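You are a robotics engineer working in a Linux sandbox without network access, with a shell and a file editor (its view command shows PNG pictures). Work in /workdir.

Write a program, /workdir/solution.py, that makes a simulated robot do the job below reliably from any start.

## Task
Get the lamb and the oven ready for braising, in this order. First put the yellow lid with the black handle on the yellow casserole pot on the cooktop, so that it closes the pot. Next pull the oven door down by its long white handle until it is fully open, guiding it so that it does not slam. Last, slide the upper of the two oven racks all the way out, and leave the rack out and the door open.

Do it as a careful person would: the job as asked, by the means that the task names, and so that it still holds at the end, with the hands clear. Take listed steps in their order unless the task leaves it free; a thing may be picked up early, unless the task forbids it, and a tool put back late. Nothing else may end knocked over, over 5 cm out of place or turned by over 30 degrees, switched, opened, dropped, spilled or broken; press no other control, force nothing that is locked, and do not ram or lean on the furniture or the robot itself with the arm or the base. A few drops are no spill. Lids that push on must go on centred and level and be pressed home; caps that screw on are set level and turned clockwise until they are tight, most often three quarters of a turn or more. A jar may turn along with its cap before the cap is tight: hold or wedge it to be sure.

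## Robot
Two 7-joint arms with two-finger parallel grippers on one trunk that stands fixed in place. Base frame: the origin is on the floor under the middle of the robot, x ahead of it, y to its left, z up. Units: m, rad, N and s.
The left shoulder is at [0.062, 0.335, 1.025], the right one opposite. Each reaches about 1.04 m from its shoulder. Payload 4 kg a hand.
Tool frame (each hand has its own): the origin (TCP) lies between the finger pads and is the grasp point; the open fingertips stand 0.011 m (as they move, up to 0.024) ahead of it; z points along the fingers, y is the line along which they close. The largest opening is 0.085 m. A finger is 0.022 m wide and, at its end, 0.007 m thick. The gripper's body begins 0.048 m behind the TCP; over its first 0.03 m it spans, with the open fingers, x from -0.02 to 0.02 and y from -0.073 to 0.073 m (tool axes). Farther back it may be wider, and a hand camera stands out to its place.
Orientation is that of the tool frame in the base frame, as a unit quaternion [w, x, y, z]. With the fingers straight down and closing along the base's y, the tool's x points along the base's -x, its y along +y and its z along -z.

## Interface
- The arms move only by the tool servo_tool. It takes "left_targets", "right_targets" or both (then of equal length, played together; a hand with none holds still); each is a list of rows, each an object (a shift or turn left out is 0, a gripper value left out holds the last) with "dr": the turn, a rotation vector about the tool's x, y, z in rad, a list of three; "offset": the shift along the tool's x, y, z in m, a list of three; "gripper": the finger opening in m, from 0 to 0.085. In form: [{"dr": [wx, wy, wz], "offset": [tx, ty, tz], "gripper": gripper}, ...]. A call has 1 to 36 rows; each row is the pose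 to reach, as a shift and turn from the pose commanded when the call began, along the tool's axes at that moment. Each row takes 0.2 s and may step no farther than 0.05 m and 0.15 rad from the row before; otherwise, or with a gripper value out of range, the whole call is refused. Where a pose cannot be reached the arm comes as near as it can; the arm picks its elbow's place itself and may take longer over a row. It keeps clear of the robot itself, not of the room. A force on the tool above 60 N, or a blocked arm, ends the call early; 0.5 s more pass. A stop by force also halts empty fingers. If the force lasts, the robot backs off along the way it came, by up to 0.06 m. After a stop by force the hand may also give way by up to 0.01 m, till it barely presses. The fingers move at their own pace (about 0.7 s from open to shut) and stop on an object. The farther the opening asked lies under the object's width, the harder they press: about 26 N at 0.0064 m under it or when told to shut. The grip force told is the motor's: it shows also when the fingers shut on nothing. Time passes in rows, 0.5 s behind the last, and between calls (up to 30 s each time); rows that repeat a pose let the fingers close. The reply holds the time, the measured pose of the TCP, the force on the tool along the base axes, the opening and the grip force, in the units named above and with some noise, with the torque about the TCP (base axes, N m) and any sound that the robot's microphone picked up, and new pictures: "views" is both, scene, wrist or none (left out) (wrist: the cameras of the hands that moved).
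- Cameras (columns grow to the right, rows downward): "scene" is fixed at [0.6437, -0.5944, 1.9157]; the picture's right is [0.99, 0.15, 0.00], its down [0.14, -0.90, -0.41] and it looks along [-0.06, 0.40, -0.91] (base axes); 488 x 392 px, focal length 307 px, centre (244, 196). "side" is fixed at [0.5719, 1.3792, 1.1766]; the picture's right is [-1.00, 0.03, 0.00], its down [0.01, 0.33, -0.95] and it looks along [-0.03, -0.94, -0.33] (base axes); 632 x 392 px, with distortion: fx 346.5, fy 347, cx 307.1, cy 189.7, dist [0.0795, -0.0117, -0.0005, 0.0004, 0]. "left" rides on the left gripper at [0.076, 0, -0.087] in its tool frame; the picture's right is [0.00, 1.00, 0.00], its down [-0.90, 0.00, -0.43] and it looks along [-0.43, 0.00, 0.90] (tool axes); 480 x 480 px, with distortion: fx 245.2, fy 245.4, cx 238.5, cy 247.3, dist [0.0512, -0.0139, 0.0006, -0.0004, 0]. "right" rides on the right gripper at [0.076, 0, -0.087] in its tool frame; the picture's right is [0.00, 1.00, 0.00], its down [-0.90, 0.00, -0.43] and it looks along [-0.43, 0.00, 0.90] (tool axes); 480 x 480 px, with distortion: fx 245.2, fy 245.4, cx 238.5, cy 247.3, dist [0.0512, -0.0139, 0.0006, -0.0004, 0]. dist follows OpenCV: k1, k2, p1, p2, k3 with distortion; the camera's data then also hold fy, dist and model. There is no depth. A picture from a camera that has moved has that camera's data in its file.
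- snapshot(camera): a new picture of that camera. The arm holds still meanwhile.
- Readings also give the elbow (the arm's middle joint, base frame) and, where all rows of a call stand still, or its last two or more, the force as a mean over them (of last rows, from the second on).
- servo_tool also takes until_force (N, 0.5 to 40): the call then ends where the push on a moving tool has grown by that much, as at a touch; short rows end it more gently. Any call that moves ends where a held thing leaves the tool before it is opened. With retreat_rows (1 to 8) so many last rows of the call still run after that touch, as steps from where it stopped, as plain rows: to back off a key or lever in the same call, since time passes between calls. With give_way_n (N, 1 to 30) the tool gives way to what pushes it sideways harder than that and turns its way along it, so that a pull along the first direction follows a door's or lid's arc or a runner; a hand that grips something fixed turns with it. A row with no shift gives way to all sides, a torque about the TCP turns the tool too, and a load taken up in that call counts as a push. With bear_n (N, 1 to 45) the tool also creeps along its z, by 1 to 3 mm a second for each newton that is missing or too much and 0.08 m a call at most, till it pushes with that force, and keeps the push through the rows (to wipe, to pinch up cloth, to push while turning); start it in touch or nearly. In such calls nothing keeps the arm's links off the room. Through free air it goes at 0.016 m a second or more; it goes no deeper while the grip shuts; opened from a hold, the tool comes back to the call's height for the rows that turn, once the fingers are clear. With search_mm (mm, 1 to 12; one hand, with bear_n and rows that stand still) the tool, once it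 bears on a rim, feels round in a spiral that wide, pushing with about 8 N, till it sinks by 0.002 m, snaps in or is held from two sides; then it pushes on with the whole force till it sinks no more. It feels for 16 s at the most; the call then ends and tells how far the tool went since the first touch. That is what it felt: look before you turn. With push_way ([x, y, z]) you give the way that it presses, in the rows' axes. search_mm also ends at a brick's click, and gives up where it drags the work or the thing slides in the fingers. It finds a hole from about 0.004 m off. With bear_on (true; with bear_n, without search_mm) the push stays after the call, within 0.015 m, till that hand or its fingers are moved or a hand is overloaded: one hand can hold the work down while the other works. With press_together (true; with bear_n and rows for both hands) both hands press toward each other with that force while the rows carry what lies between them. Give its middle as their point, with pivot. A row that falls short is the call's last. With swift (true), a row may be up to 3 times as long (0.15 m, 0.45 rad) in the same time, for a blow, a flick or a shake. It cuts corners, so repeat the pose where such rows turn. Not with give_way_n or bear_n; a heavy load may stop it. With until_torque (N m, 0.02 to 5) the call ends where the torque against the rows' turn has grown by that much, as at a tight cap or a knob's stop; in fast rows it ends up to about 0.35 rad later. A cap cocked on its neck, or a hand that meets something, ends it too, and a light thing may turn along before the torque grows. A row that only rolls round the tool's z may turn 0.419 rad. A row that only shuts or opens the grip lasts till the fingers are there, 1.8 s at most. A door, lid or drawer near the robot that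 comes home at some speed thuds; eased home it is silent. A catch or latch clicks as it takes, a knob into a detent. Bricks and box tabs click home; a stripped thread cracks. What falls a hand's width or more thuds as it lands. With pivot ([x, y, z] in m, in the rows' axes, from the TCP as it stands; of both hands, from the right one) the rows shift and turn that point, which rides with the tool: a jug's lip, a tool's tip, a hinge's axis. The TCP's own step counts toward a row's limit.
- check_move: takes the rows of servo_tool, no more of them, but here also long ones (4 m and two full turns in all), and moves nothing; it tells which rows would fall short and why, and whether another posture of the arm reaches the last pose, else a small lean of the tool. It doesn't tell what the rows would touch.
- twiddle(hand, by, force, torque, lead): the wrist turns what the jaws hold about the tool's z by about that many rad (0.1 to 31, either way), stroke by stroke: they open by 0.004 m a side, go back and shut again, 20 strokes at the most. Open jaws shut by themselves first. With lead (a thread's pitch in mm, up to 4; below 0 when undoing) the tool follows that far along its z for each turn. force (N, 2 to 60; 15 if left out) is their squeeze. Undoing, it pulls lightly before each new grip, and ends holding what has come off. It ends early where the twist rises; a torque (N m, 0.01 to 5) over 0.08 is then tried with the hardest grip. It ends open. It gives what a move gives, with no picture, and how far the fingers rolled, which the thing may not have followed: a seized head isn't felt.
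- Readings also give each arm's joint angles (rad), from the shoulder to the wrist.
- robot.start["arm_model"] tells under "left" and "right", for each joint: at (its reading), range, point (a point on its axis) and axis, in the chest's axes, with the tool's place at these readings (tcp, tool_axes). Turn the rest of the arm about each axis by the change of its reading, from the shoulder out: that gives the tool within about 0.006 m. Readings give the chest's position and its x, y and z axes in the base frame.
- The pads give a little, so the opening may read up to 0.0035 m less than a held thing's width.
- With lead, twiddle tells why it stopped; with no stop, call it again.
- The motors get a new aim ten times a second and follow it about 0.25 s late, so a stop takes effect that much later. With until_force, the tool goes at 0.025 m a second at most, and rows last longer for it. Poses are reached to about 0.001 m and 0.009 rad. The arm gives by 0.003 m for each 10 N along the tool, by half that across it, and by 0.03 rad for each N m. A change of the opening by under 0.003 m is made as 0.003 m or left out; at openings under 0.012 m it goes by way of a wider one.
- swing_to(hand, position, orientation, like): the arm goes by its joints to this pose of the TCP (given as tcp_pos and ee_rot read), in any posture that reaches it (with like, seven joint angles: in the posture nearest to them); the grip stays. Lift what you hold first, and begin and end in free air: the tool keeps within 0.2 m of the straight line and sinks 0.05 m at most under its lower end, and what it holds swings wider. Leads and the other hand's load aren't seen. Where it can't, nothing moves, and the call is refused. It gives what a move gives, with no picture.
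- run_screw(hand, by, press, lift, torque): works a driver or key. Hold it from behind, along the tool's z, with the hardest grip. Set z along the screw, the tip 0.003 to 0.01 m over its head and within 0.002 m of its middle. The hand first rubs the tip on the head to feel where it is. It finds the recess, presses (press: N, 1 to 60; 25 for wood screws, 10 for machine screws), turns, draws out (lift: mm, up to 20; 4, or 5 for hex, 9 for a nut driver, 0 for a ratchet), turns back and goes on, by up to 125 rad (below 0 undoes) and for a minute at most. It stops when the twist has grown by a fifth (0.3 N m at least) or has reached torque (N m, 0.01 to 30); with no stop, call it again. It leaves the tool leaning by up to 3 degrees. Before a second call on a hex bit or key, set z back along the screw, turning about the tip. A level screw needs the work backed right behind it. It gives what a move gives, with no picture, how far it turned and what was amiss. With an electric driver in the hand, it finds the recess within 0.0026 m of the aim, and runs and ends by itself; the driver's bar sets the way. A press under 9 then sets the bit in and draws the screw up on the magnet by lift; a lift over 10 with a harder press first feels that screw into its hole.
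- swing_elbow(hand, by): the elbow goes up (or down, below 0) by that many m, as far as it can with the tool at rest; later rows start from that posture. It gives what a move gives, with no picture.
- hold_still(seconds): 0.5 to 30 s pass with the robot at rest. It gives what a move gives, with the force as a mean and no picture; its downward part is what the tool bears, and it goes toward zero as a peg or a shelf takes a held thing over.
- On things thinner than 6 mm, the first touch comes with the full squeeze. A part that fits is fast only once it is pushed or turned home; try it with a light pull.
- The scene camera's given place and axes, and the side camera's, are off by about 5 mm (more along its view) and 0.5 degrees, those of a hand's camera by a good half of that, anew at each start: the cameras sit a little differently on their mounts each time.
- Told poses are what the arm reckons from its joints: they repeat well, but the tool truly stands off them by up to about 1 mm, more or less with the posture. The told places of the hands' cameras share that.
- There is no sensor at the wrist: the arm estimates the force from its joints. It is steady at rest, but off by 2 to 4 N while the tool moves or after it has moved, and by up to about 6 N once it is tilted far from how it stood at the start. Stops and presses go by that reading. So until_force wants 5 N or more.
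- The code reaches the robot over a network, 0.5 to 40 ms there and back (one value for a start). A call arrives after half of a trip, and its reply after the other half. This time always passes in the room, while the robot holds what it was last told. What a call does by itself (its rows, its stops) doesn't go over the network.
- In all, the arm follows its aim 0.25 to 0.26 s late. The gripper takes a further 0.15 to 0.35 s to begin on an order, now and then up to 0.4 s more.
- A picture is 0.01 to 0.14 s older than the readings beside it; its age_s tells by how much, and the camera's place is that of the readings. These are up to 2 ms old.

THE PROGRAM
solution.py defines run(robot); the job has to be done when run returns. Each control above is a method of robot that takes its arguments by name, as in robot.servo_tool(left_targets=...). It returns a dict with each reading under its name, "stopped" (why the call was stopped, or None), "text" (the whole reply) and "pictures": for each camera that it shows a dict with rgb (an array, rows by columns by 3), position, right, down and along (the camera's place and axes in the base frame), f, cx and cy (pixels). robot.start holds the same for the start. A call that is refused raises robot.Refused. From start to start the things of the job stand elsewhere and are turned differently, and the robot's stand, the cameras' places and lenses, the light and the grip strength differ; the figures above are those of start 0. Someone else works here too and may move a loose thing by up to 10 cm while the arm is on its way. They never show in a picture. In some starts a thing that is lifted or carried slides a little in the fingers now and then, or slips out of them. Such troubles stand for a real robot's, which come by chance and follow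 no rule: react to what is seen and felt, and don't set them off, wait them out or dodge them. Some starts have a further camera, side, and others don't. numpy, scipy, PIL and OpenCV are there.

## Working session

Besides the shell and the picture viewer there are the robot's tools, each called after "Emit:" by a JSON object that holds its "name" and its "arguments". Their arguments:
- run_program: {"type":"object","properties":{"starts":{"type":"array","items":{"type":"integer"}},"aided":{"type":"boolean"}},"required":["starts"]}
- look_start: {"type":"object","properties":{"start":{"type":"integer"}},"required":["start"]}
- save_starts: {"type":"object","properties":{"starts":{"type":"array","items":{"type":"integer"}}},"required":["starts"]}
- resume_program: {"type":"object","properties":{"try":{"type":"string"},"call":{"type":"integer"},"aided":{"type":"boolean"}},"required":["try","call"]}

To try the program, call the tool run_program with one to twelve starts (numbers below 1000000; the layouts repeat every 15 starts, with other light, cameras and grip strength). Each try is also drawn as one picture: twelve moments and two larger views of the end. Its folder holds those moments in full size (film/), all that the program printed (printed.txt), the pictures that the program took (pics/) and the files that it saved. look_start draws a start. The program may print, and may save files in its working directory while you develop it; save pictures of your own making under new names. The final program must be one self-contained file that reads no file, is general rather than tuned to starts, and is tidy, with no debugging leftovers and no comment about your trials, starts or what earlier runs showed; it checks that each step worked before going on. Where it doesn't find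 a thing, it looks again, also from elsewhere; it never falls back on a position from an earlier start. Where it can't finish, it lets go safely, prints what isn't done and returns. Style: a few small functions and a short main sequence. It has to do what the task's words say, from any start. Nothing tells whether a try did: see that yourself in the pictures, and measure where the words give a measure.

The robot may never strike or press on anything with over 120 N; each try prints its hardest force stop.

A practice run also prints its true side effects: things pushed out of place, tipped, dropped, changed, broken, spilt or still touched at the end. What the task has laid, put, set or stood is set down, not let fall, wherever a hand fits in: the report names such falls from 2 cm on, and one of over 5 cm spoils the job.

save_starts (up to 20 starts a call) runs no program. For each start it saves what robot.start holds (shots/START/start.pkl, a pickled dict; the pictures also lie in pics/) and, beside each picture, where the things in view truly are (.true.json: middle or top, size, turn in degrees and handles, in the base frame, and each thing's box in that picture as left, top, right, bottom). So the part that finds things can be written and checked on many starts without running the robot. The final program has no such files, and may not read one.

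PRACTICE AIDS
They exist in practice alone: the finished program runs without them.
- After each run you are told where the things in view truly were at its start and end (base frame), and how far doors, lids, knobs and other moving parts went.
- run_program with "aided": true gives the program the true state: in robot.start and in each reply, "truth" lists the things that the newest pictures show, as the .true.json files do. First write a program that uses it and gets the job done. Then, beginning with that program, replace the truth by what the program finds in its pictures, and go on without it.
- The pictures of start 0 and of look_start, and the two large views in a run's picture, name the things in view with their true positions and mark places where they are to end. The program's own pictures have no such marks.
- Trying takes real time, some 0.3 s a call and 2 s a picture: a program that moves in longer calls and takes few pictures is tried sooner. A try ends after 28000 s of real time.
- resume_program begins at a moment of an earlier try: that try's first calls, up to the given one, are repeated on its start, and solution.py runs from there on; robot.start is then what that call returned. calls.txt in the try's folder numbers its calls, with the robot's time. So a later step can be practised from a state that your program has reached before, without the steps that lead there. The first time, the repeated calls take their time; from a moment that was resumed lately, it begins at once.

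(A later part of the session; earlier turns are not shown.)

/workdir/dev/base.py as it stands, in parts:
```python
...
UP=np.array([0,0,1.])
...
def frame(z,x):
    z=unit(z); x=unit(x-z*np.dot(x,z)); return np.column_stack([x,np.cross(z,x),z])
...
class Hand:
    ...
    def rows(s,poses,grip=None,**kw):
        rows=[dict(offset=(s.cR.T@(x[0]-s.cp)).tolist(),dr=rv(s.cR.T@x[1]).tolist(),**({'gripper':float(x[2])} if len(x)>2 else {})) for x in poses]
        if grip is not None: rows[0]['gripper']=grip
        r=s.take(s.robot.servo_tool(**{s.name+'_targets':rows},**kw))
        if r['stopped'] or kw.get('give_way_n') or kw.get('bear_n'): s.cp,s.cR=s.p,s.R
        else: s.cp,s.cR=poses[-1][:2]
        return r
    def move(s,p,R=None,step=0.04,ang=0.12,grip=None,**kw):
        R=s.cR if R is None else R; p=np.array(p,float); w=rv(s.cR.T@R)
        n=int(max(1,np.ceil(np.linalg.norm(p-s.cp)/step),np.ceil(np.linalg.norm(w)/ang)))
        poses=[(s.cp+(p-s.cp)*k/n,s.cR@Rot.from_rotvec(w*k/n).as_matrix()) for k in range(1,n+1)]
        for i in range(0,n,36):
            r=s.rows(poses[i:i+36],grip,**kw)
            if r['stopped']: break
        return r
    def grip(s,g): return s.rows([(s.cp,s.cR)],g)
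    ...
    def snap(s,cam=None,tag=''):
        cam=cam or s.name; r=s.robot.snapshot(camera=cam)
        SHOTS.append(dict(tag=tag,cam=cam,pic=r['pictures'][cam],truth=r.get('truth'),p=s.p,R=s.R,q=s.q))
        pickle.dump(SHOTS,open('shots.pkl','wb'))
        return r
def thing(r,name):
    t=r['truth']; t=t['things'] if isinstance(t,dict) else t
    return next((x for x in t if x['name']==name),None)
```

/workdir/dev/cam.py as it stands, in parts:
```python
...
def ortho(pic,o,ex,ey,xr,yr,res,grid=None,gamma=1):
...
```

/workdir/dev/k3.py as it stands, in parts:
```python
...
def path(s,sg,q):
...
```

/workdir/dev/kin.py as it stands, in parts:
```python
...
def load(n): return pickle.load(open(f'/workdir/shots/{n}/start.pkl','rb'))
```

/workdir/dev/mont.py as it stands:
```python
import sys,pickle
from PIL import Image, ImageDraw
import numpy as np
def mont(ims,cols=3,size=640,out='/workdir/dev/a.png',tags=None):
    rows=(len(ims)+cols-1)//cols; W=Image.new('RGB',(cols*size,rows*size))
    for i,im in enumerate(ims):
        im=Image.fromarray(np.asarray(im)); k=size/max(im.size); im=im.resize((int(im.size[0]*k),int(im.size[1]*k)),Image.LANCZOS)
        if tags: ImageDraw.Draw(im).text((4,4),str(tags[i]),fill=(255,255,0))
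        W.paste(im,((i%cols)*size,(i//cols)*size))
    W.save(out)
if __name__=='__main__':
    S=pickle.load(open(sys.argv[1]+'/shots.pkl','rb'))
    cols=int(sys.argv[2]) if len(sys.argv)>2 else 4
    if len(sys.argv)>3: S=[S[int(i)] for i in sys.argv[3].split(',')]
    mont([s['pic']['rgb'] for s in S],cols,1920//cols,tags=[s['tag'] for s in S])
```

```bash
cd /workdir; for s in 1 3 4; do echo == $s; cat runs/021_start$s/printed.txt | cut -c1-260; done; python3 dev/mont.py runs/021_start1 4
```

```text
== 1
obs lid [0.302, -0.441, 0.952] 33.0 0 pot [0.958, -0.345] -150.0 off -0.6161 0.2449 inhand [ 0.061  -0.3425  0.2003] op 0.0851 F [0. 0. 0.]  []
over0.2 lid [0.302, -0.441, 0.952] 33.0 0 pot [0.958, -0.345] -150.0 off -0.6161 0.2449 inhand [ 0.0009 -0.0008  0.2002] op 0.0851 F [-2.8  0.9 -0.2]  []
over0.08 lid [0.302, -0.441, 0.952] 33.0 0 pot [0.958, -0.345] -150.0 off -0.6161 0.2449 inhand [ 0.0004 -0.0007  0.08  ] op 0.0851 F [-2.4  2.1 -2.5]  []
grip lid [0.302, -0.441, 0.952] 33.0 0 pot [0.958, -0.345] -150.0 off -0.6161 0.2449 inhand [0.0006 0.0005 0.0002] op 0.0216 F [-3.2  5.  -0.7]  []
stage lid [0.591, -0.407, 0.968] 30.0 0 pot [0.958, -0.345] -150.0 off -0.3488 0.1298 inhand [ 0.0012 -0.     -0.0003] op 0.0216 F [ -3.1   1.8 -18.1]  []
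staged lid [0.591, -0.407, 0.952] 30.0 0 pot [0.958, -0.345] -150.0 off -0.3488 0.1298 inhand [0.0004 0.0013 0.0906] op 0.0851 F [-1.8  2.6  0.1]  []
tilt7 lid [0.591, -0.407, 0.952] 30.0 0 pot [0.958, -0.345] -150.0 off -0.3488 0.1298 inhand [-0.0585 -0.0003  0.0564] op 0.0851 F [-3.4  1.5 -0.1]  []
grip2 lid [0.591, -0.407, 0.952] 30.0 0 pot [0.958, -0.345] -150.0 off -0.3488 0.1298 inhand [ 0.003  -0.      0.0214] op 0.0221 F [-2.9  0.6 -0.3]  []
lift2 lid [0.592, -0.406, 1.093] 30.0 1 pot [0.958, -0.345] -150.0 off -0.3475 0.1302 inhand [0.0038 0.     0.022 ] op 0.0221 F [ -1.3   1.1 -15.9]  []
hover lid [0.794, -0.441, 1.088] 30.0 1 pot [0.958, -0.345] -150.0 off -0.1900 -0.0011 inhand [0.0038 0.     0.0213] op 0.0221 F [ -3.4  -0.2 -16.8]  []
Lhover lid [0.794, -0.441, 1.088] 30.0 1 pot [0.958, -0.345] -150.0 off -0.1900 -0.0011 inhand [0.0038 0.     0.0213] op 0.0221 F [ -3.4  -0.2 -16.8]  []
slid lid [0.956, -0.348, 1.06] 30.0 1 pot [0.968, -0.341] -150.0 off -0.0139 -0.0001 inhand [0.0036 0.0005 0.0211] op 0.0221 F [-9.9 -2.7 -5.9]  []
wiggled lid [0.97, -0.341, 1.06] 29.0 1 pot [0.982, -0.334] -151.0 off -0.0139 -0.0001 inhand [ 0.0032 -0.0005  0.0211] op 0.0221 F [-0.6 -2.  -5.5]  []
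back lid [0.97, -0.341, 1.06] 29.0 1 pot [0.982, -0.334] -151.0 off -0.0139 -0.0001 inhand [-0.0319  0.0023  0.214 ] op 0.0851 F [-4.   1.9  0. ]  []
Lback lid [0.97, -0.341, 1.06] 29.0 1 pot [0.982, -0.334] -151.0 off -0.0139 -0.0001 inhand [-0.0319  0.0023  0.214 ] op 0.0851 F [-4.   1.9  0. ]  []
== 3
obs lid [0.488, -0.479, 0.952] -161.0 0 pot [0.922, -0.38] -150.0 off -0.4254 0.1313 inhand [-0.14   -0.336   0.2008] op 0.0851 F [0. 0. 0.]  []
over0.2 lid [0.488, -0.479, 0.952] -161.0 0 pot [0.922, -0.38] -150.0 off -0.4254 0.1313 inhand [0.0007 0.0009 0.1994] op 0.0851 F [ 0.4 -1.6 -0.5]  []
over0.08 lid [0.488, -0.479, 0.952] -161.0 0 pot [0.922, -0.38] -150.0 off -0.4254 0.1313 inhand [0.     0.0002 0.0798] op 0.0851 F [-0.2 -1.1  0.5]  []
grip lid [0.488, -0.479, 0.952] -161.0 0 pot [0.922, -0.38] -150.0 off -0.4254 0.1313 inhand [ 0.0004 -0.0004 -0.    ] op 0.0215 F [-0.8 -3.2  1.6]  []
stage lid [0.556, -0.442, 0.967] -150.0 0 pot [0.922, -0.38] -150.0 off -0.3480 0.1293 inhand [ 0.001  -0.0002 -0.0008] op 0.0215 F [ -0.4  -1.2 -17.1]  []
staged lid [0.555, -0.442, 0.952] -150.0 0 pot [0.922, -0.38] -150.0 off -0.3488 0.1298 inhand [ 0.0003 -0.0003  0.0901] op 0.0851 F [ 0.  -1.7 -0.7]  []
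tilt7 lid [0.555, -0.442, 0.952] -150.0 0 pot [0.922, -0.38] -150.0 off -0.3488 0.1298 inhand [-0.0574 -0.0005  0.0566] op 0.0851 F [ 0.1 -2.7 -0.7]  []
grip2 lid [0.555, -0.442, 0.952] -150.0 0 pot [0.922, -0.38] -150.0 off -0.3488 0.1298 inhand [ 0.0036 -0.0002  0.0214] op 0.0218 F [-2.9 -3.4 -0.5]  []
lift2 lid [0.556, -0.442, 1.092] -150.0 0 pot [0.922, -0.38] -150.0 off -0.3480 0.1293 inhand [ 0.0035 -0.0008  0.0216] op 0.0218 F [ -0.3  -1.8 -17.3]  []
hover lid [0.758, -0.476, 1.089] -150.0 0 pot [0.922, -0.38] -150.0 off -0.1900 -0.0011 inhand [0.0036 0.0002 0.0218] op 0.0218 F [ -0.3  -1.3 -17.1]  []
Lhover lid [0.758, -0.475, 1.089] -150.0 0 pot [0.922, -0.38] -150.0 off -0.1895 -0.0003 inhand [ 0.0039 -0.0007  0.0223] op 0.0218 F [ -0.3  -1.3 -17.1]  []
slid lid [0.921, -0.383, 1.06] -150.0 1 pot [0.933, -0.376] -150.0 off -0.0139 -0.0001 inhand [ 0.004  -0.0006  0.0216] op 0.0218 F [ -5.3  -5.5 -11. ]  []
wiggled lid [0.935, -0.375, 1.06] -151.0 1 pot [0.946, -0.368] -151.0 off -0.0130 -0.0006 inhand [ 0.0036 -0.0002  0.0213] op 0.0218 F [ 2.7 -4.  -8.7]  []
back lid [0.934, -0.375, 1.06] -151.0 1 pot [0.946, -0.368] -151.0 off -0.0139 -0.0001 inhand [-0.0304  0.0011  0.2153] op 0.0851 F [ 0.4 -2.  -0.4]  []
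Lback lid [0.934, -0.375, 1.06] -151.0 1 pot [0.946, -0.368] -151.0 off -0.0139 -0.0001 inhand [-0.0304  0.0011  0.2153] op 0.0851 F [ 0.4 -2.  -0.4]  []
== 4
obs lid [0.506, -0.341, 0.952] -107.0 0 pot [0.922, -0.38] -150.0 off -0.3408 0.2418 inhand [-0.1569 -0.2006  0.2006] op 0.0853 F [0. 0. 0.]  []
over0.2 lid [0.506, -0.341, 0.952] -107.0 0 pot [0.922, -0.38] -150.0 off -0.3408 0.2418 inhand [-0.0002 -0.      0.2001] op 0.0853 F [-0.8 -0.6  0. ]  []
over0.08 lid [0.506, -0.341, 0.952] -107.0 0 pot [0.922, -0.38] -150.0 off -0.3408 0.2418 inhand [ 0.0004 -0.0003  0.08  ] op 0.0853 F [-0.1 -0.4  2.4]  []
grip lid [0.506, -0.341, 0.952] -107.0 0 pot [0.922, -0.38] -150.0 off -0.3408 0.2418 inhand [ 0.0007 -0.0001 -0.    ] op 0.0215 F [-0.2 -0.6  1.2]  []
stage lid [0.556, -0.442, 0.967] -150.0 0 pot [0.922, -0.38] -150.0 off -0.3480 0.1293 inhand [ 0.0011 -0.0002 -0.0004] op 0.0215 F [ -0.7   0.1 -15.4]  []
staged lid [0.555, -0.442, 0.952] -150.0 0 pot [0.922, -0.38] -150.0 off -0.3488 0.1298 inhand [ 0.0004 -0.0005  0.0902] op 0.0853 F [0.3 0.3 1.4]  []
tilt7 lid [0.555, -0.442, 0.952] -150.0 0 pot [0.922, -0.38] -150.0 off -0.3488 0.1298 inhand [-0.0573 -0.0002  0.0563] op 0.0853 F [-1.5 -0.5  2.5]  []
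grip2 lid [0.555, -0.442, 0.952] -150.0 0 pot [0.922, -0.38] -150.0 off -0.3488 0.1298 inhand [ 0.003  -0.0002  0.0217] op 0.022 F [-0.8  0.8  2.3]  []
lift2 lid [0.555, -0.442, 1.087] -150.0 1 pot [0.922, -0.38] -150.0 off -0.3488 0.1298 inhand [0.0025 0.0002 0.0232] op 0.022 F [  0.    1.7 -15.1]  []
hover lid [0.757, -0.476, 1.086] -150.0 1 pot [0.922, -0.38] -150.0 off -0.1909 -0.0006 inhand [ 0.0021 -0.0001  0.0232] op 0.022 F [  0.1   1.2 -14.6]  []
Lhover lid [0.758, -0.476, 1.086] -150.0 1 pot [0.922, -0.38] -150.0 off -0.1900 -0.0011 inhand [ 0.0021 -0.0001  0.0232] op 0.022 F [  0.1   1.2 -14.6]  []
slid lid [0.922, -0.38, 1.058] -150.0 0 pot [0.923, -0.38] -150.0 off -0.0009 0.0005 inhand [-0.0002  0.0002  0.0223] op 0.022 F [-0.6  0.4 -5.3]  []
wiggled lid [0.923, -0.381, 1.058] -150.0 0 pot [0.923, -0.38] -150.0 off -0.0005 -0.0009 inhand [-0.0001  0.0002  0.0233] op 0.022 F [ 0.5  0.5 -6.5]  []
back lid [0.923, -0.381, 1.058] -150.0 0 pot [0.923, -0.38] -150.0 off -0.0005 -0.0009 inhand [-0.0356  0.0003  0.2167] op 0.0853 F [-0.9  1.8  1.3]  []
Lback lid [0.923, -0.381, 1.058] -150.0 0 pot [0.923, -0.38] -150.0 off -0.0005 -0.0009 inhand [-0.0356  0.0003  0.2167] op 0.0853 F [-0.9  1.8  1.3]  []
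```

View /workdir/dev/a.png

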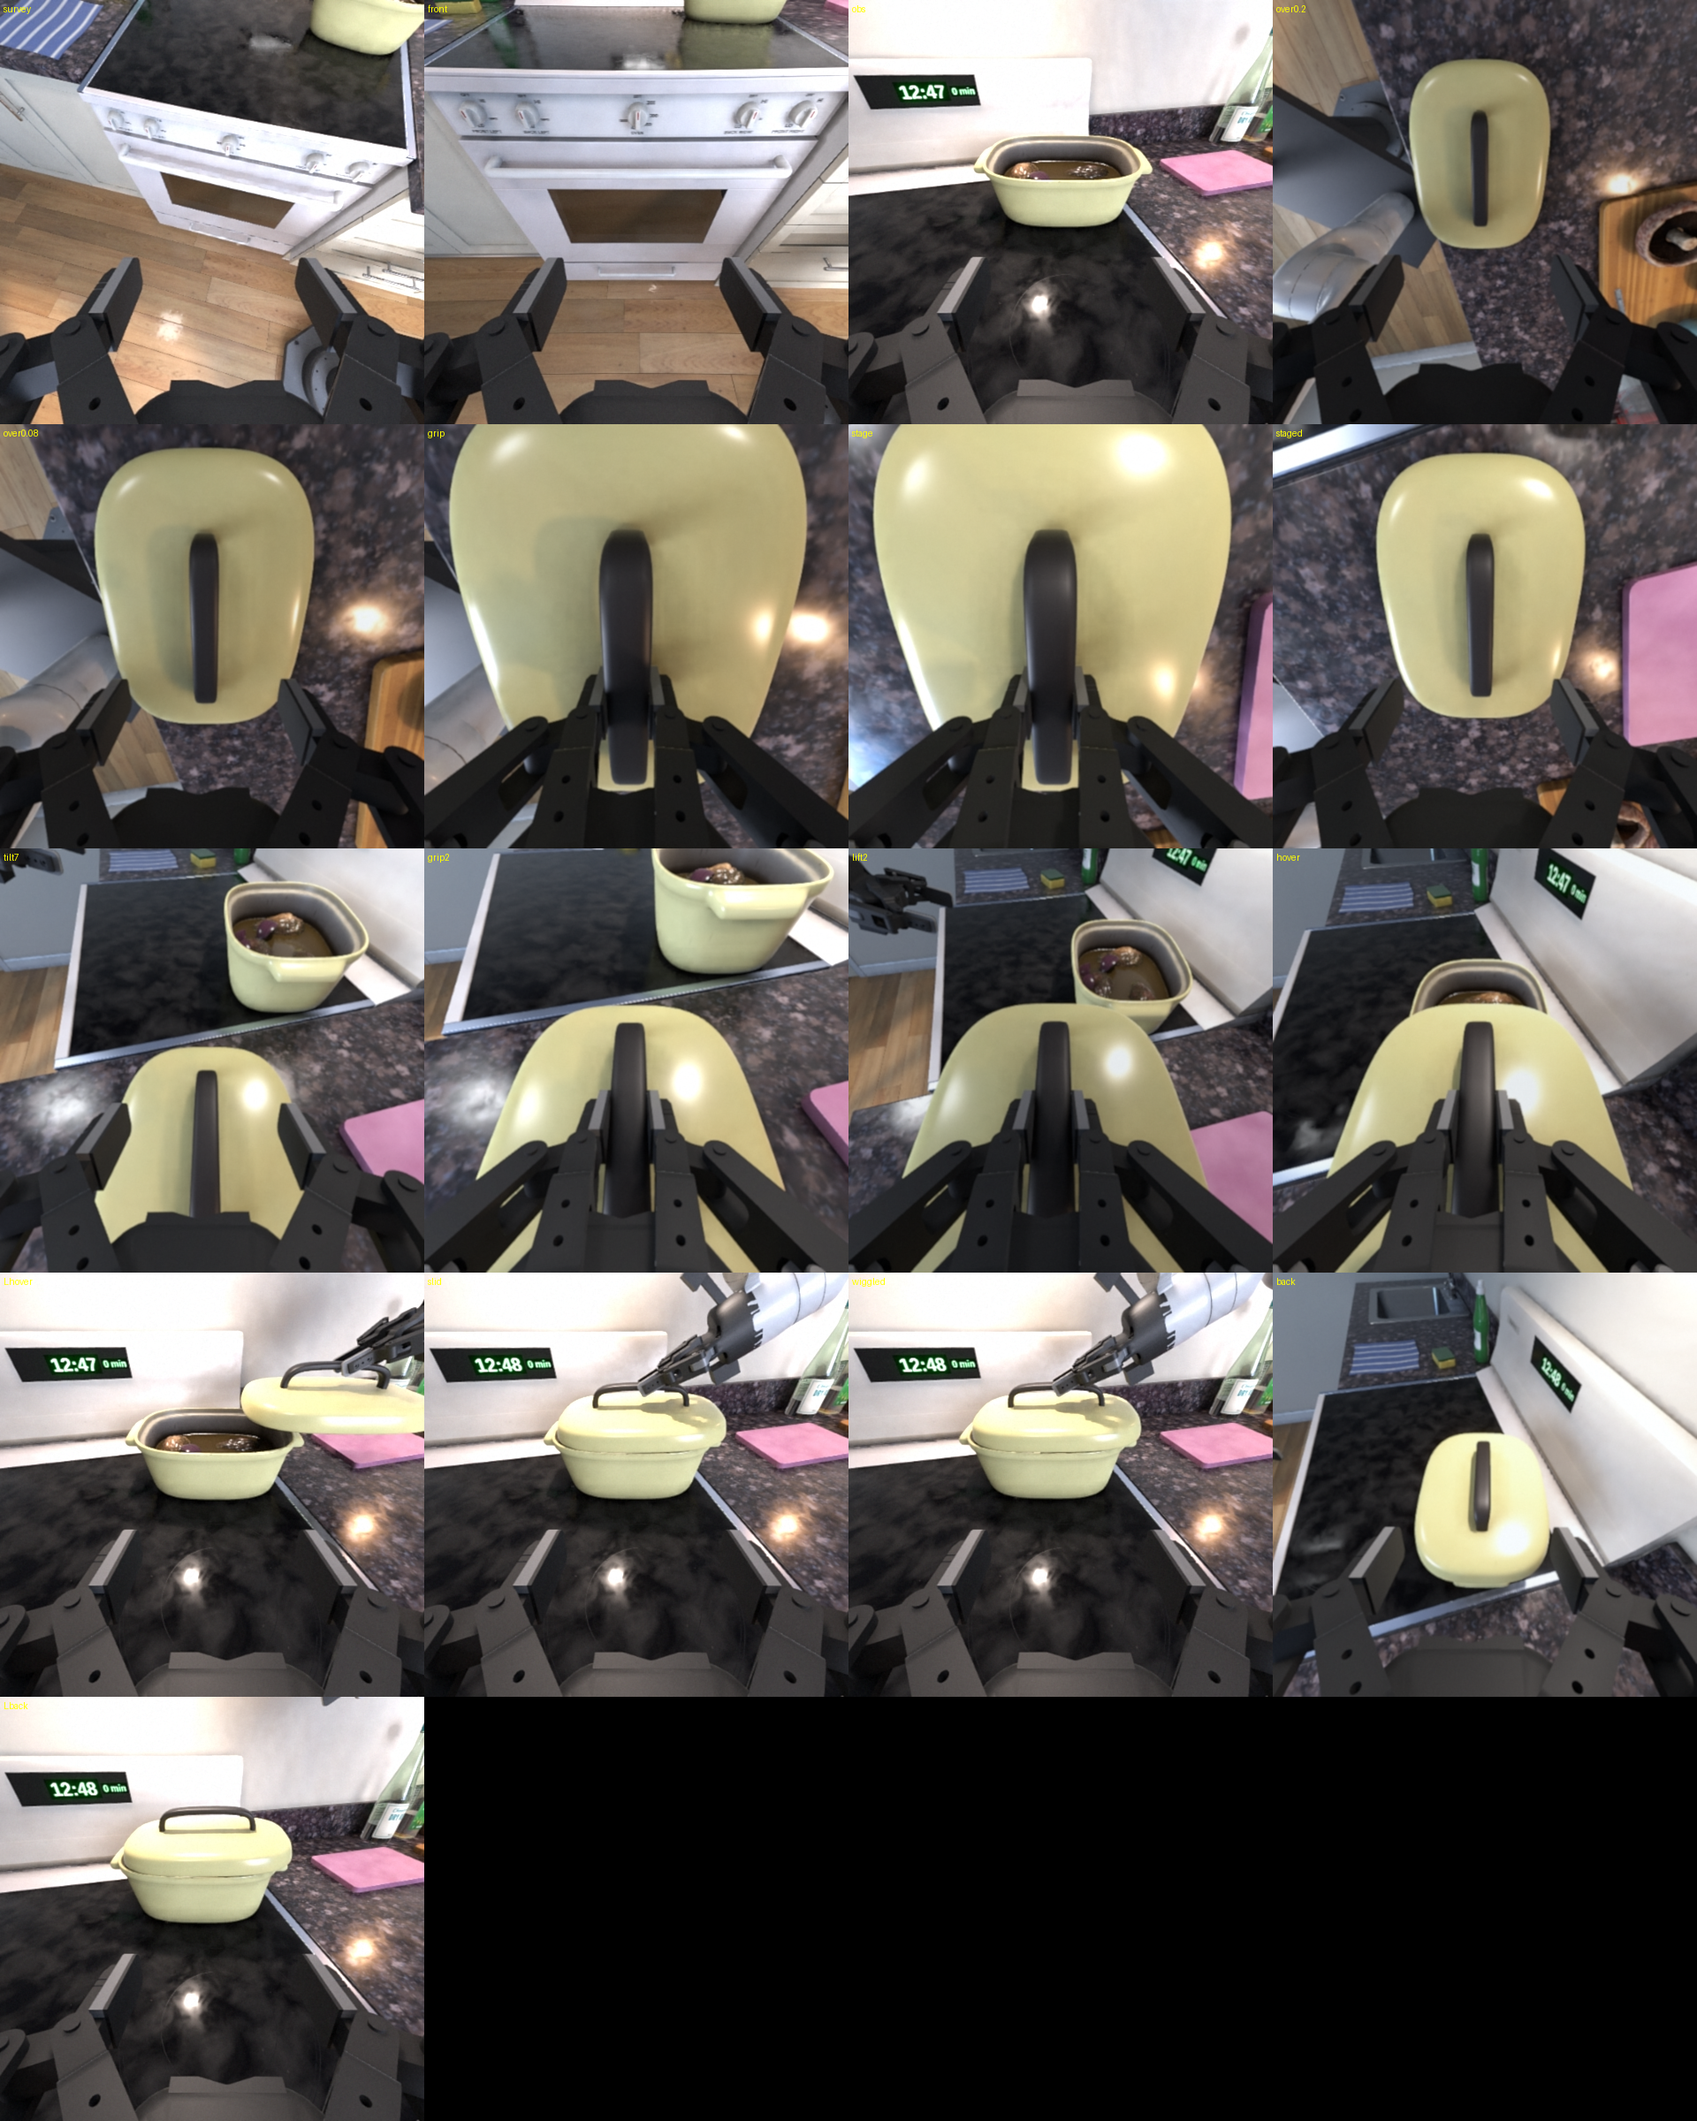

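```bash
cd /workdir; cut -c1-110 runs/021_start1/calls.txt | sed -n 25,48p; for s in 0 1 3 4 5 6 7 8 9 10 11 12; do echo -n "$s: "; grep -E '^(lift2|slid)' runs/021_start$s/printed.txt | sed -E 's/.*(off.*)/\1/' | cut -c1-100 | tr '\n' '|'; echo; done; python3 - <<'E'
import pickle
s=pickle.load(open('/workdir/shots/1/start.pkl','rb')); print(s.keys()); print({k:v for k,v in s['pictures']['left'].items() if k!='rgb'})
E
```

```text
25 35.3 s snapshot
26 36.6 s servo_tool
27 38.9 s servo_tool
28 38.9 s snapshot
29 41.8 s servo_tool
30 41.8 s snapshot
31 45.4 s servo_tool
32 45.4 s snapshot
33 45.4 s snapshot
34 47.0 s servo_tool
35 51.3 s servo_tool
36 51.3 s snapshot
37 52.9 s servo_tool
38 56.2 s servo_tool
39 56.2 s snapshot
40 59.1 s servo_tool
41 60.1 s servo_tool
42 61.5 s servo_tool
43 61.6 s snapshot
44 61.6 s snapshot
0: off -0.3481 0.1271 inhand [0.0031 0.0014 0.0211] op 0.0221 F [ -0.1   0.8 -14.9]  []|off -0.2929 0.0687 inhand [-0.2102 -0.0708 -0.2055] op 0.0 F [-0.3  0.1  0.8]  []|
1: off -0.3475 0.1302 inhand [0.0038 0.     0.022 ] op 0.0221 F [ -1.3   1.1 -15.9]  []|off -0.0139 -0.0001 inhand [0.0036 0.0005 0.0211] op 0.0221 F [-9.9 -2.7 -5.9]  []|
3: off -0.3480 0.1293 inhand [ 0.0035 -0.0008  0.0216] op 0.0218 F [ -0.3  -1.8 -17.3]  []|off -0.0139 -0.0001 inhand [ 0.004  -0.0006  0.0216] op 0.0218 F [ -5.3  -5.5 -11. ]  []|
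4: off -0.3488 0.1298 inhand [0.0025 0.0002 0.0232] op 0.022 F [  0.    1.7 -15.1]  []|off -0.0009 0.0005 inhand [-0.0002  0.0002  0.0223] op 0.022 F [-0.6  0.4 -5.3]  []|
5: off -0.3480 0.1293 inhand [0.0036 0.0003 0.0216] op 0.022 F [  3.7   1.6 -16.4]  []|off -0.0040 0.0011 inhand [0.0039 0.0001 0.021 ] op 0.022 F [ 0.1  0.4 -8.4]  []|
6: off -0.4063 0.2403 inhand [-0.0066 -0.0005  0.0129] op 0.022 F [  0.1  -1.8 -14.1]  []|off -0.0133 0.0030 inhand [-0.0053 -0.0012  0.0116] op 0.022 F [-1.9 -4.7 -2.5]  []|
7: off -0.3488 0.1298 inhand [0.0027 0.0008 0.0216] op 0.0221 F [ -1.3  -0.3 -18.2]  []|off -0.0009 0.0005 inhand [0.0014 0.0001 0.0217] op 0.0221 F [-1.8 -1.3 -8.9]  []|
8: off -0.3483 0.1307 inhand [ 0.0029 -0.0008  0.0208] op 0.022 F [  1.2   0.9 -17.9]  []|off -0.0026 0.0015 inhand [ 0.0012 -0.0014  0.0217] op 0.022 F [  0.4  -0.3 -11.2]  []|
9: off -0.4054 0.0678 inhand [0.0038 0.0002 0.0213] op 0.022 F [  2.   -0.9 -16.1]  []|off -0.0048 0.0016 inhand [ 0.0022 -0.0013  0.0219] op 0.022 F [ 3.  -3.1 -5.4]  []|
10: off -0.3471 0.1288 inhand [ 0.0029 -0.0006  0.0209] op 0.022 F [ -0.1  -0.9 -16.7]  []|off -0.0009 0.0005 inhand [0.0014 0.0001 0.0213] op 0.022 F [ 1.5 -5.  -9. ]  []|
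11: off -0.5027 0.2313 inhand [-0.0085 -0.0003  0.0116] op 0.022 F [ -2.6  -2.2 -17.2]  []|off -0.0170 0.0006 inhand [-0.0073 -0.0006  0.0091] op 0.022 F [-3.6 -2.2 -8.3]  []|
12: off -0.3492 0.1312 inhand [ 0.0034 -0.001   0.0216] op 0.0221 F [  1.4   0.4 -15.3]  []|off -0.0022 0.0001 inhand [ 0.0033 -0.0005  0.0209] op 0.0221 F [ 0.6 -0.6 -8.1]  []|
dict_keys(['stopped', 'text', 'time_s', 'left_tcp_pos', 'left_ee_rot', 'left_contact_force', 'left_torque', 'left_opening', 'left_grasp_force', 'left_joint angles', 'left_elbow', 'right_tcp_pos', 'right_ee_rot', 'right_contact_force', 'right_torque', 'right_opening', 'right_grasp_force', 'right_joint angles', 'right_elbow', 'chest position', 'chest axes', 'pictures', 'arm_model'])
{'position': array([0.2663, 0.1539, 1.2699]), 'right': array([4.0e-04, 1.0e+00, 2.8e-03]), 'down': array([ 0.9027, -0.0016,  0.4301]), 'along': array([ 0.4301,  0.0024, -0.9027]), 'f': 245.2, 'cx': 238.5, 'cy': 247.3, 'fy': 245.4, 'dist': array([ 0.0512, -0.0139,  0.0006, -0.0004,  0.    ]), 'model': 'radial', 'age_s': 0.045}
```

```bash
cd /workdir; cat > dev/v1.py <<'E'
import sys,pickle; sys.path.insert(0,'/workdir/dev')
from base import *; from cam import *; from mont import mont
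from PIL import Image
def S(n,tag):
    s=next(x for x in pickle.load(open(f'/workdir/runs/021_start{n}/shots.pkl','rb')) if x['tag']==tag); return s
ims=[]
for n,tag,nm in ((4,'Lback','casserole lid'),(7,'Lback','casserole lid'),(4,'obs','casserole pot')):
    s=S(n,tag); t=thing(s,nm); print(t)
    az=np.radians(30); dd=np.array([np.cos(az),np.sin(az),0]); c=np.array(t['centre']); c[2]=1.025
    ims.append(ortho(s['pic'],c,-dd,UP,(-0.2,0.2),(-0.13,0.09),0.0004,0.02))
s=S(4,'staged'); t=thing(s,'casserole lid'); c=np.array(t['centre']); c[2]=0.925
ims.append(ortho(s['pic'],c,dd,np.cross(UP,dd),(-0.2,0.2),(-0.11,0.11),0.0004,0.02))
ims=[i[:550,:1000] for i in ims]
Image.fromarray(np.vstack([np.hstack(ims[:2]),np.hstack(ims[2:])])).save('/workdir/dev/a.png')
E
python3 dev/v1.py
```

```text
{'name': 'casserole lid', 'centre': [0.923, -0.381, 1.058], 'size': [0.284, 0.208, 0.074], 'yaw': -150.0, 'tilt': 0, 'foot_top_z': [1.021, 1.094], 'handles': [[0.923, -0.381, 1.089]]}
{'name': 'casserole lid', 'centre': [0.96, -0.345, 1.058], 'size': [0.284, 0.208, 0.074], 'yaw': 30.0, 'tilt': 0, 'foot_top_z': [1.021, 1.094], 'handles': [[0.96, -0.345, 1.089]]}
{'name': 'casserole pot', 'centre': [0.922, -0.38, 0.97], 'size': [0.313, 0.202, 0.11], 'yaw': -150.0, 'tilt': 0, 'foot_top_z': [0.915, 1.025], 'handles': [[1.05, -0.306, 1.012], [0.795, -0.453, 1.012]]}
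```

View /workdir/dev/a.png

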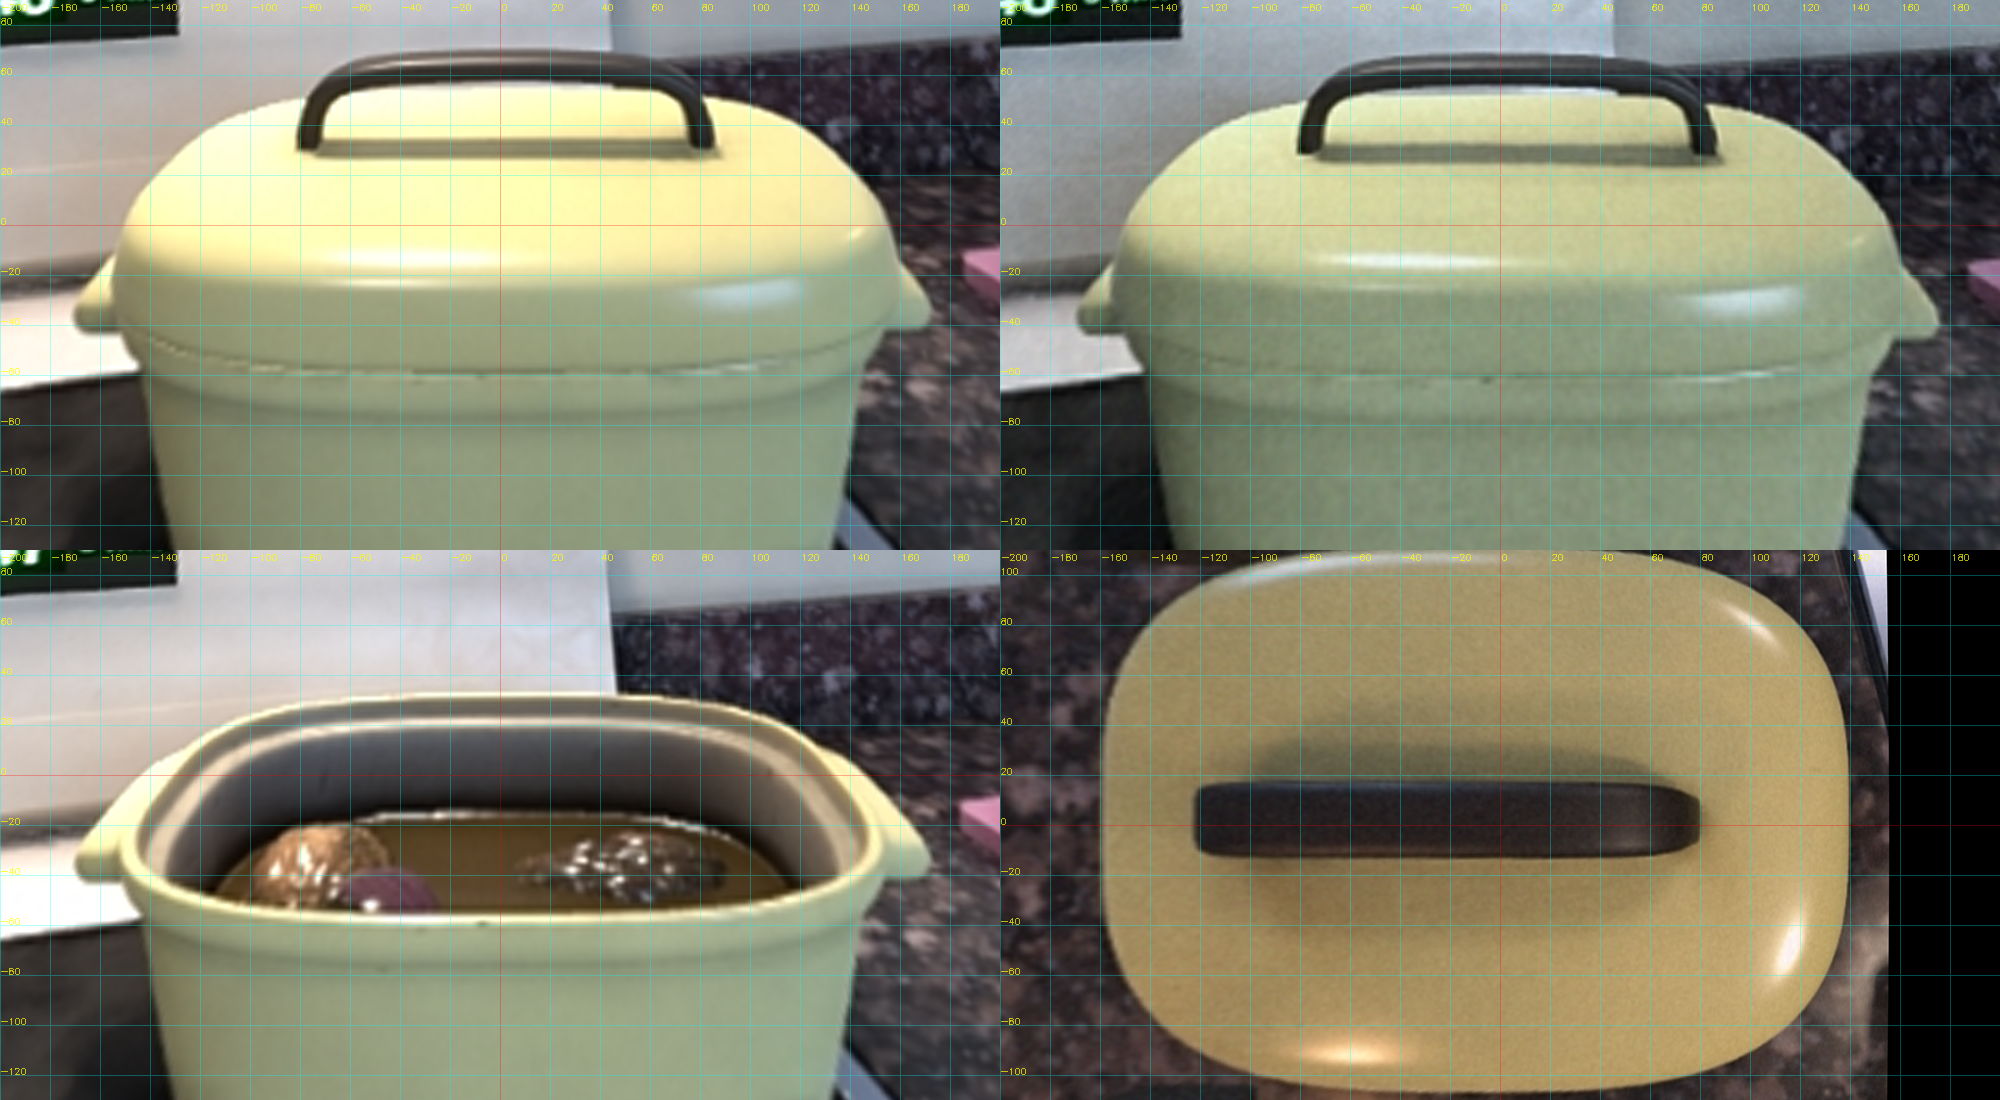

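```bash
cd /workdir; cat > dev/e13.py <<'E'
def lean(az,tilt):
    d=np.array([np.cos(az),np.sin(az),0]); return frame(d*np.sin(tilt)-UP*np.cos(tilt),d*np.cos(tilt)+UP*np.sin(tilt))
def run(robot):
    robot.start=robot.hold_still(seconds=0.5)
    L=Hand(robot,'left');H=Hand(robot,'right')
    paz=np.radians(30); dd=np.array([np.cos(paz),np.sin(paz),0]); ee=np.cross(UP,dd)
    def rep(tag):
        r=L.snap(tag=tag); l=thing(r,'casserole lid'); p=thing(r,'casserole pot'); e=np.array(l['centre'])-p['centre']
        print(tag,'z',l['centre'][2],l['yaw'],l['tilt'],l['foot_top_z'],'pot',p['centre'][:2],p['yaw'],'off %.4f %.4f'%(e@dd,e@ee),'err',H.p-H.cp,'op',H.op,'F',H.F,'T %.2f'%(H.T@ee),H.r['stopped'] or ''); return l,p
    lid,pot=rep('s'); pc=np.array(pot['centre'])
    T=lean(paz,np.radians(60)); off=-dd*0.02+UP*0.008
    top=np.r_[pc[:2],1.089]
    H.move(top+off-dd*0.15+UP*0.01,T,step=0.01)
    H.move(top+off-dd*0.03+UP*0.008,step=0.01); rep('slid')
    H.move(H.cp-UP*0.008); H.grip(0.04); lid,pot=rep('open')
    h=np.array(lid['handles'][0]); e=(np.array(pot['centre'])-lid['centre'])*[1,1,0]
    g=h-dd*0.07+UP*0.004
    H.move(g,step=0.02); H.grip(0); rep('grip')
    for dz in (0.005,0.01,0.015):
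        H.move(g+UP*dz,lean(paz,np.radians(60)-dz/0.2)); rep('up%g'%dz)
    H.move(g+UP*0.015+e+dd*0.002,step=0.005); rep('fwd')
    H.move(g+e-UP*0.004,T,step=0.005); rep('down')
    H.grip(0.05); H.move(H.cp+UP*0.05-dd*0.03); rep('end')
E
cat dev/base.py dev/e13.py > solution.py
```

```text
(no output)
```

Emit:
{"name": "resume_program", "arguments": {"try": "runs/021_start1", "call": 33, "aided": true}}

```text
start 1: the program ran to its end; ended at 66 s after 24 calls; force stops 0; side effects: none; picture: runs/022_start1/film.png
truly, at the start (base frame, m): casserole lid middle [0.302, -0.441, 0.952], turned 33.0 degrees; casserole pot middle [0.958, -0.345, 0.97], turned -150.0 degrees; oven door middle [0.869, 0.092, 0.516], turned to -0.0 degrees (shut 0.0, open 88.0); front right burner knob middle [0.632, -0.109, 0.848], turned to 0.0 degrees (shut 0.0, open 190.0)
truly, at the end (base frame, m): casserole lid middle [0.957, -0.347, 1.06], turned 30.0 degrees; casserole pot middle [0.968, -0.34, 0.97], turned -150.0 degrees; oven door middle [0.869, 0.092, 0.516], turned to -0.0 degrees (shut 0.0, open 88.0); back right burner knob middle [0.703, -0.038, 0.848], turned to 0.0 degrees (shut 0.0, open 190.0); front right burner knob middle [0.632, -0.109, 0.848], turned to 0.0 degrees (shut 0.0, open 190.0); oven dial middle [0.851, 0.111, 0.848], turned to 0.0 degrees (shut 0.0, open 240.0); pink cutting board middle [0.672, -0.672, 0.922], turned -135.0 degrees
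truly, parts that move: oven door turns from 0 (shut) to 88 (open) degrees: -0 at the start, -0 to -0 on the way, -0 at the end; front right burner knob turns from 0 (shut) to 190 (open) degrees: 0 at the start, 0 to 0 on the way, 0 at the end; oven dial turns from 0 (shut) to 240 (open) degrees: 0 at the start, 0 to 0 on the way, 0 at the end; back left burner knob turns from 0 (shut) to 190 (open) degrees: 0 at the start, 0 to 0 on the way, 0 at the end; back right burner knob turns from 0 (shut) to 190 (open) degrees: 0 at the start, 0 to 0 on the way, 0 at the end; top kitchen unit drawer slides from 0 (shut) to 635 (open) mm: 0 at the start, 0 to 0 on the way, 0 at the end; second kitchen unit drawer slides from 0 (shut) to 635 (open) mm: 0 at the start, 0 to 0 on the way, 0 at the end
s z 1.088 30.0 1 [1.049, 1.127] pot [0.958, -0.345] -150.0 off -0.1895 -0.0003 err [0. 0. 0.] op 0.0221 F [ -3.7  -0.6 -16.2] T -0.09 
slid z 1.061 30.0 2 [1.019, 1.103] pot [0.958, -0.345] -150.0 off -0.0314 -0.0004 err [-0.0004  0.     -0.0045] op 0.0221 F [-4.9 -0.4 -7.5] T -0.01 
open z 1.061 30.0 2 [1.019, 1.103] pot [0.958, -0.345] -150.0 off -0.0309 0.0005 err [-0.0002  0.0007 -0.0006] op 0.0396 F [-2.   1.3 -0.1] T -0.32 
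grip z 1.061 30.0 2 [1.019, 1.103] pot [0.958, -0.345] -150.0 off -0.0309 0.0005 err [-0.0002  0.0005 -0.0005] op 0.0221 F [-2.7 -1.2  0.2] T -0.13 
up0.005 z 1.061 30.0 2 [1.019, 1.103] pot [0.958, -0.345] -150.0 off -0.0309 0.0005 err [-0.0002  0.0007 -0.0047] op 0.0221 F [-4.5  0.6 -5.6] T 0.03 
up0.01 z 1.062 30.0 3 [1.019, 1.105] pot [0.958, -0.345] -150.0 off -0.0309 0.0005 err [ 0.0004  0.0013 -0.0074] op 0.0221 F [-2.8  0.9 -9.9] T -0.07 
up0.015 z 1.064 30.0 4 [1.018, 1.109] pot [0.958, -0.345] -150.0 off -0.0309 0.0005 err [ 0.0009  0.0011 -0.0096] op 0.0221 F [ -2.3  -0.6 -11.6] T -0.25 
fwd z 1.073 31.0 9 [1.015, 1.131] pot [0.959, -0.344] -150.0 off -0.0094 -0.0003 err [-0.0042 -0.003   0.004 ] op 0.0221 F [-14.5  -1.4  -6. ] T -0.18 
down z 1.06 30.0 1 [1.02, 1.101] pot [0.968, -0.34] -150.0 off -0.0130 -0.0006 err [-0.0005 -0.0014  0.0032] op 0.0221 F [-6.4 -1.7 -4.8] T -0.07 
end z 1.06 30.0 1 [1.02, 1.101] pot [0.968, -0.34] -150.0 off -0.0130 -0.0006 err [-0.0008  0.0014 -0.0003] op 0.0497 F [-2.3  0.9 -1.1] T -0.43
```

```bash
cd /workdir; cat > dev/e14.py <<'E'
def lean(az,tilt):
    d=np.array([np.cos(az),np.sin(az),0]); return frame(d*np.sin(tilt)-UP*np.cos(tilt),d*np.cos(tilt)+UP*np.sin(tilt))
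EA,EL,EY=0.0,0.0,0.0
def run(robot):
    robot.start=robot.hold_still(seconds=0.5)
    L=Hand(robot,'left');H=Hand(robot,'right')
    paz=np.radians(30); dd=np.array([np.cos(paz),np.sin(paz),0]); ee=np.cross(UP,dd)
    def rep(tag):
        r=L.snap(tag=tag); l=thing(r,'casserole lid'); p=thing(r,'casserole pot'); e=np.array(l['centre'])-p['centre']
        print(tag,'z',l['centre'][2],l['yaw'],l['tilt'],l['foot_top_z'],'pot',p['centre'][:2],p['yaw'],'off %.4f %.4f'%(e@dd,e@ee),'dz %.4f'%(H.p-H.cp)[2],'F',H.F,H.r['stopped'] or ''); return l,p
    lid,pot=rep('s'); pc=np.array(pot['centre'])
    top=np.r_[pc[:2],1.089]+EA*dd+EL*ee
    def pose(al,la,dz,tw):
        az=paz+np.radians(tw+EY); T=lean(az,np.radians(60)); return top+dd*al+ee*la+UP*(dz+0.008)-0.02*np.array([np.cos(az),np.sin(az),0]),T
    H.move(*pose(-0.19,0,0.03,-10))
    H.move(*pose(-0.14,0,0.012,-10),step=0.01); rep('lay')
    for al in (-0.1,-0.06,-0.03,-0.015,0):
        H.move(*pose(al,0,0.012,-10),step=0.01); rep('slid')
    H.move(*pose(0,0,0.006,-4),ang=0.03); rep('tw')
    H.move(*pose(0,0,0.006,0),ang=0.02); rep('tw')
    H.move(*pose(0,0,0,0)); rep('down')
    H.rows([pose(0.006*np.cos(t),0.004*np.sin(t),0,0) for t in np.linspace(0,2*np.pi,13)]+[pose(0,0,0,0)]); rep('wiggled')
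    H.grip(0.05); H.move(H.cp+UP*0.05-dd*0.03); rep('end')
E
cat dev/base.py dev/e14.py > solution.py
```

```text
(no output)
```

Emit:
{"name": "resume_program", "arguments": {"try": "runs/021_start1", "call": 33, "aided": true}}

```text
start 1: the program ran to its end; ended at 67 s after 26 calls; force stops 0; side effects: none; picture: runs/023_start1/film.png
truly, at the start (base frame, m): casserole lid middle [0.302, -0.441, 0.952], turned 33.0 degrees; casserole pot middle [0.958, -0.345, 0.97], turned -150.0 degrees; oven door middle [0.869, 0.092, 0.516], turned to -0.0 degrees (shut 0.0, open 88.0); front right burner knob middle [0.632, -0.109, 0.848], turned to 0.0 degrees (shut 0.0, open 190.0)
truly, at the end (base frame, m): casserole lid middle [0.958, -0.344, 1.058], turned 30.0 degrees; casserole pot middle [0.958, -0.345, 0.97], turned -150.0 degrees; oven door middle [0.869, 0.092, 0.516], turned to -0.0 degrees (shut 0.0, open 88.0); back right burner knob middle [0.703, -0.038, 0.848], turned to 0.0 degrees (shut 0.0, open 190.0); front right burner knob middle [0.632, -0.109, 0.848], turned to 0.0 degrees (shut 0.0, open 190.0); oven dial middle [0.851, 0.111, 0.848], turned to 0.0 degrees (shut 0.0, open 240.0); pink cutting board middle [0.672, -0.672, 0.922], turned -135.0 degrees
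truly, parts that move: oven door turns from 0 (shut) to 88 (open) degrees: -0 at the start, -0 to -0 on the way, -0 at the end; front right burner knob turns from 0 (shut) to 190 (open) degrees: 0 at the start, 0 to 0 on the way, 0 at the end; back right burner knob turns from 0 (shut) to 190 (open) degrees: 0 at the start, 0 to 0 on the way, 0 at the end; oven dial turns from 0 (shut) to 240 (open) degrees: 0 at the start, 0 to 0 on the way, 0 at the end; top kitchen unit drawer slides from 0 (shut) to 635 (open) mm: 0 at the start, 0 to 0 on the way, 0 at the end
s z 1.088 30.0 1 [1.049, 1.127] pot [0.958, -0.345] -150.0 off -0.1895 -0.0003 dz 0.0000 F [ -3.7  -0.6 -16.2] 
lay z 1.069 20.0 1 [1.03, 1.107] pot [0.958, -0.345] -150.0 off -0.1393 0.0007 dz -0.0008 F [ -2.3   0.6 -14.9] 
slid z 1.062 20.0 0 [1.024, 1.1] pot [0.958, -0.345] -150.0 off -0.0990 0.0006 dz -0.0075 F [ -5.1   0.5 -11.7] 
slid z 1.062 20.0 0 [1.025, 1.099] pot [0.958, -0.345] -150.0 off -0.0595 0.0009 dz -0.0074 F [-5.2  0.3 -9.6] 
slid z 1.062 20.0 0 [1.025, 1.099] pot [0.958, -0.345] -150.0 off -0.0295 0.0009 dz -0.0075 F [ -4.2  -0.3 -11.3] 
slid z 1.062 20.0 0 [1.025, 1.098] pot [0.958, -0.345] -150.0 off -0.0153 -0.0004 dz -0.0075 F [-7.   0.2 -7.7] 
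slid z 1.062 20.0 0 [1.025, 1.098] pot [0.958, -0.345] -150.0 off 0.0005 0.0009 dz -0.0072 F [-3.5 -0.5 -9.5] 
tw z 1.062 25.0 0 [1.025, 1.099] pot [0.958, -0.345] -150.0 off 0.0000 0.0000 dz -0.0010 F [-6.  -2.6 -5.1] 
tw z 1.06 29.0 1 [1.02, 1.099] pot [0.958, -0.345] -150.0 off 0.0004 -0.0014 dz -0.0030 F [-5.2 -0.5 -6.2] 
down z 1.058 29.0 0 [1.021, 1.094] pot [0.958, -0.345] -150.0 off 0.0000 0.0000 dz 0.0009 F [-3.6 -2.  -5.6] 
wiggled z 1.058 30.0 0 [1.021, 1.094] pot [0.958, -0.345] -150.0 off 0.0005 0.0009 dz 0.0012 F [ 0.8  0.8 -7.1] 
end z 1.058 30.0 0 [1.021, 1.094] pot [0.958, -0.345] -150.0 off 0.0005 0.0009 dz 0.0002 F [-2.6  1.7 -0.8]
```

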